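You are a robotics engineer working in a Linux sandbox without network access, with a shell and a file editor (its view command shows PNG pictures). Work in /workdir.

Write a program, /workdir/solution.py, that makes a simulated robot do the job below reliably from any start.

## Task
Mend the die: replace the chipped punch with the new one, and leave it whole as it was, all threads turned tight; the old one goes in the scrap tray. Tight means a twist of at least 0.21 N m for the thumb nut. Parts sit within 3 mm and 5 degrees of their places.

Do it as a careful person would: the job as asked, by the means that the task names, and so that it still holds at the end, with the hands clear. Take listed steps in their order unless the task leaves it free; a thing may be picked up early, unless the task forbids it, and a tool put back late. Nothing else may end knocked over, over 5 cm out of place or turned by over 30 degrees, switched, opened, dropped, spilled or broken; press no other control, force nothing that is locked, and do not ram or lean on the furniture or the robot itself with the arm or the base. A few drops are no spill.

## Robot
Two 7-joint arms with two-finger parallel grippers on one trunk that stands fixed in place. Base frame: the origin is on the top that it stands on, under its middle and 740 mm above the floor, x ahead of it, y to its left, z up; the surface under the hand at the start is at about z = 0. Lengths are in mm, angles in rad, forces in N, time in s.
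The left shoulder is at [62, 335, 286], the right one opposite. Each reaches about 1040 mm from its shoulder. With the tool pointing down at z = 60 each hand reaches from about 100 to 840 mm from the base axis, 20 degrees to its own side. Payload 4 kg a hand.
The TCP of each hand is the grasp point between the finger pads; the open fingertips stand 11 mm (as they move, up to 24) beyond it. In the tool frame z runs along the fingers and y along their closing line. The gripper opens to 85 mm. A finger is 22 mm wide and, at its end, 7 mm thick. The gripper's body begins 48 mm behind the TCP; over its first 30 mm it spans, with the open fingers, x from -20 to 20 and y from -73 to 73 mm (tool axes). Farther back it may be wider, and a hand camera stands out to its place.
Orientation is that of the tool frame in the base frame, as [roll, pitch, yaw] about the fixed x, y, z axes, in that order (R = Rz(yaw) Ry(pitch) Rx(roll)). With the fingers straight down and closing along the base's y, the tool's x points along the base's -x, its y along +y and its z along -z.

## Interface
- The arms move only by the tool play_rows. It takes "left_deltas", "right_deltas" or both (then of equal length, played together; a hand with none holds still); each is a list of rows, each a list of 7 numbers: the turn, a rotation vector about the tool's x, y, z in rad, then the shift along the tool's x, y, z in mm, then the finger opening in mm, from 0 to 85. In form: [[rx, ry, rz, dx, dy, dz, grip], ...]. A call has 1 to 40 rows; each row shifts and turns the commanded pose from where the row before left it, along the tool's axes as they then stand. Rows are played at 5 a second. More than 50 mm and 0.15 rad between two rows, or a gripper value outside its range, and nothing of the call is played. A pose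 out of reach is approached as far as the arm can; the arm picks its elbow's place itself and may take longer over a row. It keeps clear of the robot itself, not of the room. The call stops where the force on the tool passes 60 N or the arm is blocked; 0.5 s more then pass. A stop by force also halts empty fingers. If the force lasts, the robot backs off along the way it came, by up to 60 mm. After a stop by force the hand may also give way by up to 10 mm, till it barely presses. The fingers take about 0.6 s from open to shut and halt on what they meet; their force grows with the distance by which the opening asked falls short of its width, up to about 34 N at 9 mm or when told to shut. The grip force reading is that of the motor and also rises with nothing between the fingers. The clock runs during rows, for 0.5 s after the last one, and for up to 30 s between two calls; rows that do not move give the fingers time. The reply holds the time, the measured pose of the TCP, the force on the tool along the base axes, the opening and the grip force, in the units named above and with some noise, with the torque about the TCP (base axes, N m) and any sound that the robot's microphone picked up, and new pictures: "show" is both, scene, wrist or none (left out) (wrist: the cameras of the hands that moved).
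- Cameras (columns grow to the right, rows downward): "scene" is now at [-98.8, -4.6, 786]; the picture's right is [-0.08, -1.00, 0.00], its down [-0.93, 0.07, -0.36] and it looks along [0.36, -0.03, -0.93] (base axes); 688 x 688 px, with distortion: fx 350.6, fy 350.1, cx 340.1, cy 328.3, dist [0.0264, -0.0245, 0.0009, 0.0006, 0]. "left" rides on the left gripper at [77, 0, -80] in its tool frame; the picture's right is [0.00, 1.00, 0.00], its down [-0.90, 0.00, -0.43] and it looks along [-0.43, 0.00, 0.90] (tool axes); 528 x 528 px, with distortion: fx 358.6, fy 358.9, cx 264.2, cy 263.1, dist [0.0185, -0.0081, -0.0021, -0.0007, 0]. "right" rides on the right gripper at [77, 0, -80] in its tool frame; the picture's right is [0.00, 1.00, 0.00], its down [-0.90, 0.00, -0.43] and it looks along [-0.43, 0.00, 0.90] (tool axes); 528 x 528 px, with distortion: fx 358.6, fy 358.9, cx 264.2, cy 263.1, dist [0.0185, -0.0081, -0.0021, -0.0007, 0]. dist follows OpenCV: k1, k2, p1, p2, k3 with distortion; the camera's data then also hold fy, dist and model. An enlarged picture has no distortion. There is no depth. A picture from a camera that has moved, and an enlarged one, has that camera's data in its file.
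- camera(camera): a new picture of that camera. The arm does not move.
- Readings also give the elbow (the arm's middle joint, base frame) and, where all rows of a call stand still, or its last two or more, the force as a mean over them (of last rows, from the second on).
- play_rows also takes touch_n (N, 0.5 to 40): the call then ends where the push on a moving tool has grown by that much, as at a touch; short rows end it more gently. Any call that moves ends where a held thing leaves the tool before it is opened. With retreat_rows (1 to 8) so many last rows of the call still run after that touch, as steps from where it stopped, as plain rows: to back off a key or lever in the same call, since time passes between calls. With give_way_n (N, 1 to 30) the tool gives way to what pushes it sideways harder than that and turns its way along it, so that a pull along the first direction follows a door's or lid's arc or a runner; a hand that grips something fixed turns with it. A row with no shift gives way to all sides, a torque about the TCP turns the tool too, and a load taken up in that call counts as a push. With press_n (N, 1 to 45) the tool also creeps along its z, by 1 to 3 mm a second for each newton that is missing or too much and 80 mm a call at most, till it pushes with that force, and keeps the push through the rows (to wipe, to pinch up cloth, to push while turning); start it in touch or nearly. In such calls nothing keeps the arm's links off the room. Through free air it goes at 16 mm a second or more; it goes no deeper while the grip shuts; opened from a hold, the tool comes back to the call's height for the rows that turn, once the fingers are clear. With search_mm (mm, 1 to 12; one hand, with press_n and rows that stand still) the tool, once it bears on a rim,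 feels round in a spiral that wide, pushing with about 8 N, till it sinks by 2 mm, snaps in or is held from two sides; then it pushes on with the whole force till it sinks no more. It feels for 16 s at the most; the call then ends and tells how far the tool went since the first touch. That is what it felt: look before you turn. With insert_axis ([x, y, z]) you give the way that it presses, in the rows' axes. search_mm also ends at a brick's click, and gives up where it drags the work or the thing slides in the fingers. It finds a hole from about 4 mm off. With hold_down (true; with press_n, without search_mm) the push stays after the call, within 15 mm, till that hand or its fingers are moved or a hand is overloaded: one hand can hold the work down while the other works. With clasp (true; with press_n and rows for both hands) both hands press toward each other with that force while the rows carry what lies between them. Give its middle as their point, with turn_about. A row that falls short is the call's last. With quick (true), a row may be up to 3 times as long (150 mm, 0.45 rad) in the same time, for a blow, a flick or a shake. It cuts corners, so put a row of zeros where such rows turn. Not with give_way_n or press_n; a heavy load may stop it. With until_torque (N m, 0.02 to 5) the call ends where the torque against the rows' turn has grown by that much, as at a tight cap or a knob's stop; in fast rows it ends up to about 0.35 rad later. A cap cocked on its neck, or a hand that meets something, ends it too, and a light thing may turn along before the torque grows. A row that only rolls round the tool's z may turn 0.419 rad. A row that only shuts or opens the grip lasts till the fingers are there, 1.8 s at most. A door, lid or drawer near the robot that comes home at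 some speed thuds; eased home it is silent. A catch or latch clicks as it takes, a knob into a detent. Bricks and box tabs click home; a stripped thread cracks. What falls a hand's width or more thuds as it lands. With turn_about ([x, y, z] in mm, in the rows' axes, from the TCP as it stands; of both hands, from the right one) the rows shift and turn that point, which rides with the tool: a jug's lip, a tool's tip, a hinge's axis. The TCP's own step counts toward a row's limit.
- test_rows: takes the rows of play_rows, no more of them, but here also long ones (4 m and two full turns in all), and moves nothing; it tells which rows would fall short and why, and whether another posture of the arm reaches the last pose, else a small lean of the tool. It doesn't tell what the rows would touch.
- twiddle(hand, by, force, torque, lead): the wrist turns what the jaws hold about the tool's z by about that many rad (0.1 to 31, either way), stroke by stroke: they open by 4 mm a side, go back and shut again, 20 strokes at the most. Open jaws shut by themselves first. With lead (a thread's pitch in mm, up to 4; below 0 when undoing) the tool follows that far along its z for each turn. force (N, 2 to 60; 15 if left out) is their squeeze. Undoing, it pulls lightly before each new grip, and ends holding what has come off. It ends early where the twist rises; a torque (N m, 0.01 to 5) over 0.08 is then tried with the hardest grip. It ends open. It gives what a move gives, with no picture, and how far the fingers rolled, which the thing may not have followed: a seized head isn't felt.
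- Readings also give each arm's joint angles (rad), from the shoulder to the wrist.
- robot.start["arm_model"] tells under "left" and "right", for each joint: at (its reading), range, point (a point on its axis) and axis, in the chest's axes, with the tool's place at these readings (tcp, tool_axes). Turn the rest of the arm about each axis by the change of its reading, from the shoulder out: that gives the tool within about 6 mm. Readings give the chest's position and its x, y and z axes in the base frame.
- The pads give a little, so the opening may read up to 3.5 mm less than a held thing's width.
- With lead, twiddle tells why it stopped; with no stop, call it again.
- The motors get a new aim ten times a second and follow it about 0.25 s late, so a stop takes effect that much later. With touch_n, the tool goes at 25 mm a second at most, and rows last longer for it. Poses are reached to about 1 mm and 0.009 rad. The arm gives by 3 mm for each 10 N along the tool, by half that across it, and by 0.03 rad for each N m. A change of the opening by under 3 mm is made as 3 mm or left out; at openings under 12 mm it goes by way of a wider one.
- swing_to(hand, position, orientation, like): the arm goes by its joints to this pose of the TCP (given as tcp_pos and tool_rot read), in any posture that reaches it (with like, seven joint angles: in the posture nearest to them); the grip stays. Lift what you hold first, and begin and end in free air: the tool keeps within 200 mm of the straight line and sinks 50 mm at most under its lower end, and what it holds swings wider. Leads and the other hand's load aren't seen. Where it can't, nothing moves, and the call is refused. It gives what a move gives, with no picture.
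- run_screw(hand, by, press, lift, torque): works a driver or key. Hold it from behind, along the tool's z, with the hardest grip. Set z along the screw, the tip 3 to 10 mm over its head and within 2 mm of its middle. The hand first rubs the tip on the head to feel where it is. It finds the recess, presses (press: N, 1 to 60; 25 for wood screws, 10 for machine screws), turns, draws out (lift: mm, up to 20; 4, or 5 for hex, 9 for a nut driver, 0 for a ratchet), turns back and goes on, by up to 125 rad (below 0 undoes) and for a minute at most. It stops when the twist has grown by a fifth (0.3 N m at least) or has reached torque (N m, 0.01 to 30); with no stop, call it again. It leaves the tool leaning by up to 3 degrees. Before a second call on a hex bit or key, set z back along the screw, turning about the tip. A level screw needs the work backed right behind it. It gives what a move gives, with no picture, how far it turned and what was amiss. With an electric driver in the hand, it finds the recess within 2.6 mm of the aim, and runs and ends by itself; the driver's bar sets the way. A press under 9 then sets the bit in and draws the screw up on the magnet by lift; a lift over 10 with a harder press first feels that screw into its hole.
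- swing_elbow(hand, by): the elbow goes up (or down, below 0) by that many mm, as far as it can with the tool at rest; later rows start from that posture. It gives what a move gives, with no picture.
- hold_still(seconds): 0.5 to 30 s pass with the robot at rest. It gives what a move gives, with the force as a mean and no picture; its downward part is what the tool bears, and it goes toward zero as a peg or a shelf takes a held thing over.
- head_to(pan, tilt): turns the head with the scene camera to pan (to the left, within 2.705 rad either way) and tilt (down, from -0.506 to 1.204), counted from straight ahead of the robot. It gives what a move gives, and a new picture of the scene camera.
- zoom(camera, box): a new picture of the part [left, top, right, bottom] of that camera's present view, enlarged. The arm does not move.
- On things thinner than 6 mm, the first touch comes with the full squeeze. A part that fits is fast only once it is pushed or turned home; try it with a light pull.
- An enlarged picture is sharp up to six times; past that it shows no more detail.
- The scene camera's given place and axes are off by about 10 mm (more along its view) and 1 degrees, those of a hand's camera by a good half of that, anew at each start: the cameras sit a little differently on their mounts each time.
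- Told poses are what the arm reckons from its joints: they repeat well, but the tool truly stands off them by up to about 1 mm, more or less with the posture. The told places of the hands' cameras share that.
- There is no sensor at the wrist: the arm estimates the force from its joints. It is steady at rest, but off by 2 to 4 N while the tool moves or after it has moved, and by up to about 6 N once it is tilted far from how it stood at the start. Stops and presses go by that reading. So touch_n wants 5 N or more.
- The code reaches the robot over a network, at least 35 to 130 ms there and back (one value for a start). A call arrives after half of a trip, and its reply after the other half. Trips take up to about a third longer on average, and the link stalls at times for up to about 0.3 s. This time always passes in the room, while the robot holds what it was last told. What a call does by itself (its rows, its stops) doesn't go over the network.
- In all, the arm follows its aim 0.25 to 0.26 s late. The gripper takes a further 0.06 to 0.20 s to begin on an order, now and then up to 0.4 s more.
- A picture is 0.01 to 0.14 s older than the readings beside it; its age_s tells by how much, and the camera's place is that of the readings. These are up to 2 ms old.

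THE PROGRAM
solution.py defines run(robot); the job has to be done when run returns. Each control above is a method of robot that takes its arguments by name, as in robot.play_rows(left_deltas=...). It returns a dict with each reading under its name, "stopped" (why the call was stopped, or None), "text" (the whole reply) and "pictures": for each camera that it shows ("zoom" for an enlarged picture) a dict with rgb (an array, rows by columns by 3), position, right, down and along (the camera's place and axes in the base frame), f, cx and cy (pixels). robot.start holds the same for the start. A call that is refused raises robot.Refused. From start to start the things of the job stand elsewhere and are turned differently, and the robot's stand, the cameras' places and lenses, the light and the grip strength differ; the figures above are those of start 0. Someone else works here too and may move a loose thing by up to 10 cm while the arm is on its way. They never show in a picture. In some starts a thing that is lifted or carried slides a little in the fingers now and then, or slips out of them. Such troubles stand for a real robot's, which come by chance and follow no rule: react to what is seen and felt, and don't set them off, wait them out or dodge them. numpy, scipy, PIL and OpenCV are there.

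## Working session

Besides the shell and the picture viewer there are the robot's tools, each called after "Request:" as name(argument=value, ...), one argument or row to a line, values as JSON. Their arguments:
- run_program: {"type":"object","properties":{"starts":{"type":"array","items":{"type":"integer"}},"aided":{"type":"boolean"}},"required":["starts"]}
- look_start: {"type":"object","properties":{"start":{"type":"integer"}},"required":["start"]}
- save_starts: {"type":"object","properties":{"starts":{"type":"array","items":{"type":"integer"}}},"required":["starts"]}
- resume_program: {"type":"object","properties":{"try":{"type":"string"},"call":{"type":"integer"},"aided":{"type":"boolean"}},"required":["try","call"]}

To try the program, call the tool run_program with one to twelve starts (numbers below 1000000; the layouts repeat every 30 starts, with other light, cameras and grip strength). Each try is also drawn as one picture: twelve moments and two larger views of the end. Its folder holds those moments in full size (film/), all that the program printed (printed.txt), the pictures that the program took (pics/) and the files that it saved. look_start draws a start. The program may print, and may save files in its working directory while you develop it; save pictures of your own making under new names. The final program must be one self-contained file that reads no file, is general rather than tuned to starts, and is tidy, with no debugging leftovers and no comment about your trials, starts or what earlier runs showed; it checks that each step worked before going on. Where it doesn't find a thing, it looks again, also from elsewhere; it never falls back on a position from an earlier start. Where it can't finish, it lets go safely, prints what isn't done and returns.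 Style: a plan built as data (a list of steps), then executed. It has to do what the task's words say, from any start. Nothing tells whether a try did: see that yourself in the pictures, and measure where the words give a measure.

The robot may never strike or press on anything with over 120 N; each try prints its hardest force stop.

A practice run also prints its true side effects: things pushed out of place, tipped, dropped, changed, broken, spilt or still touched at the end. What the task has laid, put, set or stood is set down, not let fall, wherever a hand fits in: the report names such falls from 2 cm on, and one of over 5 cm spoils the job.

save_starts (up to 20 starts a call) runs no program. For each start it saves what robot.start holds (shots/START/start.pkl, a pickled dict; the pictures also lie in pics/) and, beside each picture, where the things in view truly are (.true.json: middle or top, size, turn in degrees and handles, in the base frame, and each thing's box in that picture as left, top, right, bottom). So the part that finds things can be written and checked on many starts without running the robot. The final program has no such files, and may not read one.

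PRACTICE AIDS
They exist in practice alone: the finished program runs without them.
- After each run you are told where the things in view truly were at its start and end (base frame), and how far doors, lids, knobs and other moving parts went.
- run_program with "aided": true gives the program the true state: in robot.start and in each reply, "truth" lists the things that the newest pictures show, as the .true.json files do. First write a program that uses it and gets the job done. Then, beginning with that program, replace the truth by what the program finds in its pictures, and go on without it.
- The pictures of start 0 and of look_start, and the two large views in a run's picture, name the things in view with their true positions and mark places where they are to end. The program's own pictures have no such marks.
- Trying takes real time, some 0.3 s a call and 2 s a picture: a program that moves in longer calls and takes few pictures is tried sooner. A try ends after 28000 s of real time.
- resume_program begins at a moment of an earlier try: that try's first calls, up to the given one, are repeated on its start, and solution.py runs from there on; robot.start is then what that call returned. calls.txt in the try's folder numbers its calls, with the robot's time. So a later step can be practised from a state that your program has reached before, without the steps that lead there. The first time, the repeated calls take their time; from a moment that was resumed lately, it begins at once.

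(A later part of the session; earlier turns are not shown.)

Request:
run_program(
  starts=[260,261,262,263,264,265,266,267,270,274],
  aided=true,
)

```text
start 260: the program ran to its end; ended at 789 s after 444 calls; force stops 0; side effects: sd worn was dropped, not set down; picture: runs/028_start260/film.png
truly, at the start (base frame, mm): die base middle [135.0, -138.0, 57.0], turned 25.0 degrees; punch plate middle [135.0, -138.0, 65.0], turned 25.0 degrees; punch middle [62.0, -250.0, 22.0], turned 21.0 degrees; backing plate middle [135.0, -138.0, 79.0], turned 25.0 degrees; shank plate middle [135.0, -138.0, 106.0], turned 25.0 degrees; thumb nut middle [88.0, -160.0, 105.0], turned 25.0 degrees; thumb nut middle [182.0, -116.0, 105.0], turned 25.0 degrees; scrap tray top [330.0, -515.0, 4.0], turned -59.0 degrees; scrap tray middle [330.0, -515.0, 13.0], turned -59.0 degrees; leaflet middle [322.0, 19.0, 133.0], turned -52.0 degrees
truly, at the end (base frame, mm): die base middle [135.0, -138.0, 57.0], turned 25.0 degrees; die spring middle [182.0, -116.0, 40.0], turned 25.0 degrees; punch plate middle [135.0, -138.0, 65.0], turned 25.0 degrees; pilot pin middle [115.0, -147.0, 62.0], turned 25.0 degrees; pilot pin middle [155.0, -128.0, 62.0], turned 25.0 degrees; punch middle [62.0, -250.0, 22.0], turned 21.0 degrees; backing plate middle [-40.0, -141.0, 9.0], turned 105.0 degrees; shank plate middle [220.0, -301.0, 18.0], turned 135.0 degrees; thumb nut middle [279.0, -182.0, 8.0], turned 139.0 degrees; thumb nut middle [216.0, -202.0, 8.0], turned 99.0 degrees; chipped punch middle [378.0, -220.0, 6.0], turned 78.0 degrees; scrap tray top [330.0, -515.0, 4.0], turned -59.0 degrees; leaflet middle [322.0, 19.0, 133.0], turned -52.0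 degrees
[230 t449]   the left hand met something
[356 t645]   DROP chipped punch at [ 317. -257.  187.]
[371 t664]   the chipped punch has moved
[377 t676]   the chipped punch has moved
[397 t702]   no hold brings the chipped punch there
[401 t708]   no hold brings the chipped punch there
[405 t716]   no hold brings the chipped punch there
[409 t724]   no hold brings the chipped punch there
[428 t753]   no hold brings the chipped punch there
[432 t760]   no hold brings the chipped punch there
[436 t768]   no hold brings the chipped punch there
[440 t776]   no hold brings the chipped punch there
[440 t776] NOT DONE put the chipped punch in the scrap tray

start 261: the program ran to its end; ended at 510 s after 271 calls; force stops 0; side effects: sd nut on the floor; picture: runs/028_start261/film.png
truly, at the start (base frame, mm): die base middle [150.0, -70.0, 57.0], turned 84.0 degrees; punch plate middle [150.0, -70.0, 65.0], turned 84.0 degrees; punch middle [112.0, 49.0, 22.0], turned -27.0 degrees; backing plate middle [150.0, -70.0, 79.0], turned 84.0 degrees; shank plate middle [150.0, -70.0, 106.0], turned 84.0 degrees; thumb nut middle [145.0, -121.0, 105.0], turned 84.0 degrees; thumb nut middle [155.0, -18.0, 105.0], turned 84.0 degrees; scrap tray top [191.0, 198.0, 4.0], turned 87.0 degrees; scrap tray middle [191.0, 198.0, 13.0], turned 87.0 degrees
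truly, at the end (base frame, mm): die base middle [150.0, -70.0, 57.0], turned 84.0 degrees; die spring middle [145.0, -121.0, 40.0], turned 84.0 degrees; punch plate middle [150.0, -70.0, 65.0], turned 84.0 degrees; punch middle [112.0, 49.0, 22.0], turned -27.0 degrees; backing plate middle [150.0, -70.0, 79.0], turned 84.0 degrees; shank plate middle [150.0, -70.0, 106.0], turned 84.0 degrees; thumb nut middle [155.0, -18.0, 105.0], turned 84.0 degrees; scrap tray top [191.0, 198.0, 4.0], turned 87.0 degrees
[125 t245]   DROP first nut at [204. -96. 162.]
[268 t506]   the first nut is nowhere to be seen
[268 t506] NOT DONE unscrew the first nut

start 262: the program ran to its end; ended at 1196 s after 744 calls; force stops 0; side effects: sd worn was dropped, not set down; picture: runs/028_start262/film.png
truly, at the start (base frame, mm): die base middle [166.0, -193.0, 57.0], turned 27.0 degrees; punch plate middle [166.0, -193.0, 65.0], turned 27.0 degrees; punch middle [270.0, -366.0, 22.0], turned 37.0 degrees; backing plate middle [166.0, -193.0, 79.0], turned 27.0 degrees; shank plate middle [166.0, -193.0, 106.0], turned 27.0 degrees; thumb nut middle [120.0, -217.0, 105.0], turned 27.0 degrees; thumb nut middle [212.0, -170.0, 105.0], turned 27.0 degrees; scrap tray top [346.0, -547.0, 4.0], turned -75.0 degrees; leaflet middle [428.0, -129.0, 133.0], turned -39.0 degrees; scrap tray middle [346.0, -547.0, 13.0], turned -75.0 degrees
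truly, at the end (base frame, mm): die base middle [166.0, -194.0, 57.0], turned 27.0 degrees; die spring middle [120.0, -217.0, 40.0], turned 27.0 degrees; die spring middle [212.0, -170.0, 40.0], turned 27.0 degrees; punch plate middle [166.0, -194.0, 65.0], turned 27.0 degrees; pilot pin middle [146.0, -204.0, 62.0], turned 27.0 degrees; pilot pin middle [186.0, -183.0, 62.0], turned 27.0 degrees; punch middle [270.0, -366.0, 22.0], turned 37.0 degrees; backing plate middle [146.0, -124.0, 15.0], turned 28.0 degrees; shank plate middle [100.0, -100.0, 18.0], turned 46.0 degrees; thumb nut middle [294.0, -354.0, 8.0], turned -176.0 degrees; thumb nut middle [304.0, -240.0, 15.0], turned 32.0 degrees; chipped punch middle [304.0, -317.0, 7.0], turned -172.0 degrees; scrap tray top [346.0, -547.0, 4.0], turned -75.0 degrees; leaflet middle [428.0, -129.0, 133.0], turned -39.0 degrees
[257 t393]   DROP first nut at [ 181. -232.  167.]
[360 t603]   DROP second nut at [ 248. -196.  163.]
[427 t699]   DROP backing plate at [ 157. -142.  300.]
[499 t808]   DROP chipped punch at [ 334. -374.  194.]
[532 t857]   the fingers did not close on the chipped punch
[540 t875]   the chipped punch has moved
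[559 t902]   the chipped punch is not where it was
[573 t925]   the chipped punch has moved
[584 t945]   the fingers did not close on the chipped punch
[592 t963]   the chipped punch has moved
[663 t1059]   the chipped punch is not where it was
[716 t1136]   the chipped punch has moved
[728 t1157]   the fingers did not close on the chipped punch
[739 t1183]   the chipped punch is not where it was
[739 t1183] NOT DONE put the chipped punch in the scrap tray

start 263: the program ran to its end; ended at 1116 s after 682 calls; force stops 0; side effects: none; picture: runs/028_start263/film.png
truly, at the start (base frame, mm): die base middle [107.0, -149.0, 57.0], turned 80.0 degrees; punch plate middle [107.0, -149.0, 65.0], turned 80.0 degrees; punch middle [39.0, 192.0, 22.0], turned -33.0 degrees; backing plate middle [107.0, -149.0, 79.0], turned 80.0 degrees; shank plate middle [107.0, -149.0, 106.0], turned 80.0 degrees; thumb nut middle [98.0, -200.0, 105.0], turned 80.0 degrees; thumb nut middle [116.0, -97.0, 105.0], turned 80.0 degrees; scrap tray top [211.0, 98.0, 4.0], turned 127.0 degrees
truly, at the end (base frame, mm): die base middle [107.0, -149.0, 57.0], turned 80.0 degrees; punch plate middle [106.0, -148.0, 65.0], turned 80.0 degrees; backing plate middle [98.0, -149.0, 113.0], turned 88.0 degrees; shank plate middle [-20.0, -161.0, 18.0], turned 90.0 degrees; thumb nut middle [270.0, -210.0, 8.0], turned -9.0 degrees; thumb nut middle [221.0, -140.0, 8.0], turned -152.0 degrees; chipped punch middle [224.0, 80.0, 26.0], turned 117.0 degrees; scrap tray top [211.0, 98.0, 4.0], turned 127.0 degrees
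[228 t350]   DROP first nut at [ 162. -170.  167.]
[391 t624]   DROP backing plate at [ 204. -261.  170.]
[516 t827]   DROP backing plate at [ 106. -150.  171.]
[679 t1111]   the backing plate is nowhere to be seen
[679 t1111] NOT DONE put back the backing plate

start 264: the program ran to its end; ended at 742 s after 401 calls; force stops 0; side effects: none; picture: runs/028_start264/film.png
truly, at the start (base frame, mm): die base middle [175.0, -128.0, 57.0], turned -103.0 degrees; punch plate middle [175.0, -128.0, 65.0], turned -103.0 degrees; punch middle [253.0, -259.0, 22.0], turned 50.0 degrees; backing plate middle [175.0, -128.0, 79.0], turned -103.0 degrees; shank plate middle [175.0, -128.0, 106.0], turned -103.0 degrees; thumb nut middle [187.0, -77.0, 105.0], turned -103.0 degrees; thumb nut middle [164.0, -179.0, 105.0], turned -103.0 degrees; scrap tray top [340.0, -549.0, 4.0], turned -51.0 degrees; leaflet middle [518.0, -79.0, 133.0], turned -58.0 degrees; scrap tray middle [340.0, -549.0, 13.0], turned -51.0 degrees
truly, at the end (base frame, mm): die base middle [175.0, -129.0, 57.0], turned -103.0 degrees; die spring middle [164.0, -179.0, 40.0], turned -103.0 degrees; punch plate middle [175.0, -128.0, 65.0], turned -103.0 degrees; punch middle [253.0, -259.0, 22.0], turned 50.0 degrees; backing plate middle [175.0, -128.0, 79.0], turned -103.0 degrees; shank plate middle [241.0, -170.0, 22.0], turned -104.0 degrees; thumb nut middle [301.0, -81.0, 8.0], turned 2.0 degrees; thumb nut middle [283.0, -139.0, 8.0], turned 32.0 degrees; scrap tray top [340.0, -549.0, 4.0], turned -51.0 degrees
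[258 t479]   DROP shank plate at [ 245. -146.  174.]
[398 t737]   the shank plate is nowhere to be seen
[398 t737] NOT DONE lift off the shank plate

start 265: the program ran to its end; ended at 539 s after 321 calls; force stops 0; side effects: none; picture: runs/028_start265/film.png
truly, at the start (base frame, mm): die base middle [181.0, -169.0, 57.0], turned 69.0 degrees; punch plate middle [181.0, -169.0, 65.0], turned 69.0 degrees; punch middle [109.0, -26.0, 22.0], turned -57.0 degrees; backing plate middle [181.0, -169.0, 79.0], turned 69.0 degrees; shank plate middle [181.0, -169.0, 106.0], turned 69.0 degrees; thumb nut middle [163.0, -218.0, 105.0], turned 69.0 degrees; thumb nut middle [200.0, -120.0, 105.0], turned 69.0 degrees; scrap tray top [145.0, 96.0, 4.0], turned 111.0 degrees
truly, at the end (base frame, mm): die base middle [181.0, -169.0, 57.0], turned 69.0 degrees; die spring middle [163.0, -217.0, 40.0], turned 69.0 degrees; punch plate middle [181.0, -169.0, 65.0], turned 69.0 degrees; punch middle [109.0, -26.0, 22.0], turned -57.0 degrees; backing plate middle [181.0, -169.0, 79.0], turned 69.0 degrees; shank plate middle [181.0, -169.0, 106.0], turned 69.0 degrees; thumb nut middle [192.0, -193.0, 105.0], turned -27.0 degrees; thumb nut middle [200.0, -120.0, 105.0], turned 69.0 degrees; scrap tray top [145.0, 96.0, 4.0], turned 111.0 degrees
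[183 t305]   DROP first nut at [ 191. -156.  168.]
[316 t527]   the first nut is nowhere to be seen
[316 t527] NOT DONE unscrew the first nut

start 266: the program ran to its end; ended at 2058 s after 1229 calls; force stops 0; side effects: sd worn was dropped, not set down; picture: runs/028_start266/film.png
truly, at the start (base frame, mm): die base middle [163.0, -246.0, 57.0], turned -44.0 degrees; punch plate middle [163.0, -246.0, 65.0], turned -44.0 degrees; punch middle [350.0, -353.0, 22.0], turned 49.0 degrees; backing plate middle [163.0, -246.0, 79.0], turned -44.0 degrees; shank plate middle [163.0, -246.0, 106.0], turned -44.0 degrees; thumb nut middle [126.0, -210.0, 105.0], turned -44.0 degrees; thumb nut middle [200.0, -282.0, 105.0], turned -44.0 degrees; scrap tray top [277.0, -462.0, 4.0], turned -39.0 degrees; leaflet middle [334.0, -14.0, 133.0], turned -62.0 degrees; scrap tray middle [277.0, -462.0, 13.0], turned -39.0 degrees
truly, at the end (base frame, mm): die base middle [163.0, -246.0, 57.0], turned -44.0 degrees; die spring middle [125.0, -210.0, 40.0], turned -43.0 degrees; punch plate middle [163.0, -247.0, 65.0], turned -44.0 degrees; backing plate middle [162.0, -246.0, 79.0], turned -44.0 degrees; shank plate middle [162.0, -246.0, 106.0], turned -44.0 degrees; thumb nut middle [177.0, -175.0, 16.0], turned -157.0 degrees; thumb nut middle [253.0, -205.0, 8.0], turned -36.0 degrees; chipped punch middle [72.0, -143.0, 6.0], turned -92.0 degrees; scrap tray top [277.0, -462.0, 4.0], turned -39.0 degrees; leaflet middle [334.0, -14.0, 133.0], turned -62.0 degrees
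[203 t331]   DROP first nut at [ 185. -187.  168.]
[359 t582]   DROP second nut at [ 260. -180.  171.]
[459 t731]   DROP chipped punch at [ 99. -90. 316.]
[501 t807]   the chipped punch is not where it was
[538 t873]   the chipped punch has moved
[581 t952]   the chipped punch is not where it was
[632 t1036]   the chipped punch is not where it was
[665 t1097]   the chipped punch has moved
[671 t1111]   the chipped punch is not where it was
[698 t1159]   the chipped punch has moved
[704 t1173]   the chipped punch is not where it was
[757 t1258]   DROP new punch at [194. -96. 386.]
[771 t1274]   the new punch is not where it was
[784 t1292]   the new punch is not where it was
[951 t1578]   the shank plate has moved
[992 t1636]   the first nut has moved
[996 t1638]   the first nut has moved
[1006 t1660]   the first nut has moved
[1043 t1718]   the first nut has moved
[1048 t1722]   the first nut is not where it was
[1226 t2048]   the first nut is nowhere to be seen
[1226 t2048] NOT DONE screw the first nut on tight

start 267: the program ran to its end; ended at 1022 s after 652 calls; force stops 0; side effects: none; picture: runs/028_start267/film.png
truly, at the start (base frame, mm): die base middle [184.0, -208.0, 57.0], turned 6.0 degrees; punch plate middle [184.0, -208.0, 65.0], turned 6.0 degrees; punch middle [501.0, -328.0, 22.0], turned 127.0 degrees; backing plate middle [184.0, -208.0, 79.0], turned 6.0 degrees; shank plate middle [184.0, -208.0, 106.0], turned 6.0 degrees; thumb nut middle [132.0, -213.0, 105.0], turned 6.0 degrees; thumb nut middle [235.0, -202.0, 105.0], turned 6.0 degrees; scrap tray top [356.0, -568.0, 4.0], turned -49.0 degrees; leaflet middle [396.0, 32.0, 133.0], turned -39.0 degrees; scrap tray middle [356.0, -568.0, 13.0], turned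 -49.0 degrees
truly, at the end (base frame, mm): die base middle [184.0, -208.0, 57.0], turned 6.0 degrees; die spring middle [132.0, -213.0, 40.0], turned 6.0 degrees; punch plate middle [184.0, -208.0, 65.0], turned 6.0 degrees; punch middle [184.0, -208.0, 62.0], turned 129.0 degrees; backing plate middle [183.0, -208.0, 79.0], turned 6.0 degrees; shank plate middle [183.0, -208.0, 106.0], turned 6.0 degrees; thumb nut middle [132.0, -213.0, 113.0], turned -150.0 degrees; thumb nut middle [235.0, -202.0, 113.0], turned 106.0 degrees; chipped punch middle [357.0, -568.0, 26.0], turned -44.0 degrees; scrap tray top [356.0, -568.0, 4.0], turned -49.0 degrees; leaflet middle [396.0, 32.0, 133.0], turned -39.0 degrees
[209 t325]   DROP first nut at [ 240. -100.  171.]
[561 t892]   the fingers met something at the first nut
[577 t920]   DROP first nut at [ 202. -138.  118.]
[652 t1022] done

start 270: the program ran to its end; ended at 963 s after 593 calls; force stops 0; side effects: none; picture: runs/028_start270/film.png
truly, at the start (base frame, mm): die base middle [202.0, 14.0, 57.0], turned -140.0 degrees; punch plate middle [202.0, 14.0, 65.0], turned -140.0 degrees; punch middle [230.0, -116.0, 22.0], turned 126.0 degrees; backing plate middle [202.0, 14.0, 79.0], turned -140.0 degrees; shank plate middle [202.0, 14.0, 106.0], turned -140.0 degrees; thumb nut middle [242.0, 47.0, 105.0], turned -140.0 degrees; thumb nut middle [162.0, -19.0, 105.0], turned -140.0 degrees; scrap tray top [123.0, -172.0, 4.0], turned -17.0 degrees; leaflet middle [510.0, -52.0, 133.0], turned -104.0 degrees
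truly, at the end (base frame, mm): die base middle [202.0, 14.0, 57.0], turned -140.0 degrees; die spring middle [242.0, 47.0, 40.0], turned -140.0 degrees; die spring middle [162.0, -19.0, 40.0], turned -140.0 degrees; punch plate middle [202.0, 14.0, 65.0], turned -140.0 degrees; punch middle [201.0, 14.0, 62.0], turned 37.0 degrees; backing plate middle [202.0, 15.0, 79.0], turned -140.0 degrees; shank plate middle [202.0, 15.0, 106.0], turned -140.0 degrees; thumb nut middle [242.0, 47.0, 113.0], turned -6.0 degrees; thumb nut middle [162.0, -19.0, 113.0], turned -33.0 degrees; chipped punch middle [124.0, -175.0, 26.0], turned -86.0 degrees; scrap tray top [123.0, -172.0, 4.0], turned -17.0 degrees
[262 t484]   DROP shank plate at [335.  79. 180.]
[407 t705]   DROP backing plate at [262.  56. 170.]
[453 t762]   room had to be made for the backing plate
[593 t963] done

start 274: the program ran to its end; ended at 1073 s after 632 calls; force stops 0; side effects: none; picture: runs/028_start274/film.png
truly, at the start (base frame, mm): die base middle [250.0, 141.0, 57.0], turned -141.0 degrees; punch plate middle [250.0, 141.0, 65.0], turned -141.0 degrees; punch middle [152.0, -29.0, 22.0], turned -41.0 degrees; backing plate middle [250.0, 141.0, 79.0], turned -141.0 degrees; shank plate middle [250.0, 141.0, 106.0], turned -141.0 degrees; thumb nut middle [290.0, 174.0, 105.0], turned -141.0 degrees; thumb nut middle [209.0, 109.0, 105.0], turned -141.0 degrees; scrap tray top [50.0, -175.0, 4.0], turned -113.0 degrees; leaflet middle [503.0, 275.0, 133.0], turned -78.0 degrees
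truly, at the end (base frame, mm): die base middle [250.0, 141.0, 57.0], turned -141.0 degrees; punch plate middle [250.0, 141.0, 65.0], turned -141.0 degrees; pilot pin middle [267.0, 155.0, 62.0], turned -140.0 degrees; pilot pin middle [233.0, 127.0, 62.0], turned -144.0 degrees; punch middle [250.0, 141.0, 62.0], turned -3.0 degrees; backing plate middle [265.0, 272.0, 22.0], turned -122.0 degrees; shank plate middle [341.0, 21.0, 18.0], turned -179.0 degrees; thumb nut middle [340.0, 241.0, 8.0], turned -46.0 degrees; thumb nut middle [359.0, 101.0, 8.0], turned -19.0 degrees; chipped punch middle [52.0, -176.0, 26.0], turned -147.0 degrees; scrap tray top [50.0, -175.0, 4.0], turned -113.0 degrees
[364 t649]   DROP chipped punch at [249. 141. 170.]
[417 t726]   DROP new punch at [151. -29. 170.]
[471 t808]   the backing plate has moved
[491 t844]   DROP backing plate at [263. 204. 175.]
[628 t1067]   the backing plate is nowhere to be seen
[628 t1067] NOT DONE put back the backing plate
```

```bash
cd /workdir; ls; ls runs | tail -30; wc -l src/*.py; ls dev
```

```text
__pycache__
data
dev
m.png
m0.png
m1.png
m14.png
m17.png
m2.png
m3.png
m5.png
m9.png
old
pics
rect0.png
rect15.png
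runs
shots
solution.py
src
start0
023_start203
023_start205
024_start210
024_start211
024_start215
024_start227
025_start230
025_start231
025_start232
025_start233
025_start234
025_start235
025_start236
025_start237
025_start238
025_start245
025_start256
025_start257
026_start236
027_start233
028_start260
028_start261
028_start262
028_start263
028_start264
028_start265
028_start266
028_start267
028_start270
028_start274
   386 src/a_base.py
   331 src/b_vision.py
   235 src/c_bench.py
   388 src/d_arm.py
   220 src/e_shop.py
   481 src/f_job.py
  2041 total
all.sh
build.sh
c30.pkl
calsets.pkl
calsets.py
cover.py
cover2.py
d1.py
d2.py
d3.py
d4.py
d5.py
dbg.py
drop_tail.py
ed.py
flip_tail.py
harvest.py
hist.py
holdlog.py
inserr.py
kin.py
layouts.pkl
mis.py
mkresume.py
mock.py
mocktail.py
mont.py
pics.py
probe_tail.py
probes.py
q1.py
q2.py
q3.py
q4.py
q5.py
q6.py
q7.py
rdbg.py
rec_tail.py
rect.py
replay.py
restore.py
seq.py
slides.py
slips.py
slips2.py
t10.py
t11.py
t12.py
t13.py
t14.py
t15.py
t15b.py
t16.py
t17.py
t18.py
t19.py
t20.py
t21.py
t22.py
t23.py
t5.py
t6.py
t7.py
t8.py
t9.py
twists.py
vlib.py
xlib.py
yaws.py
```

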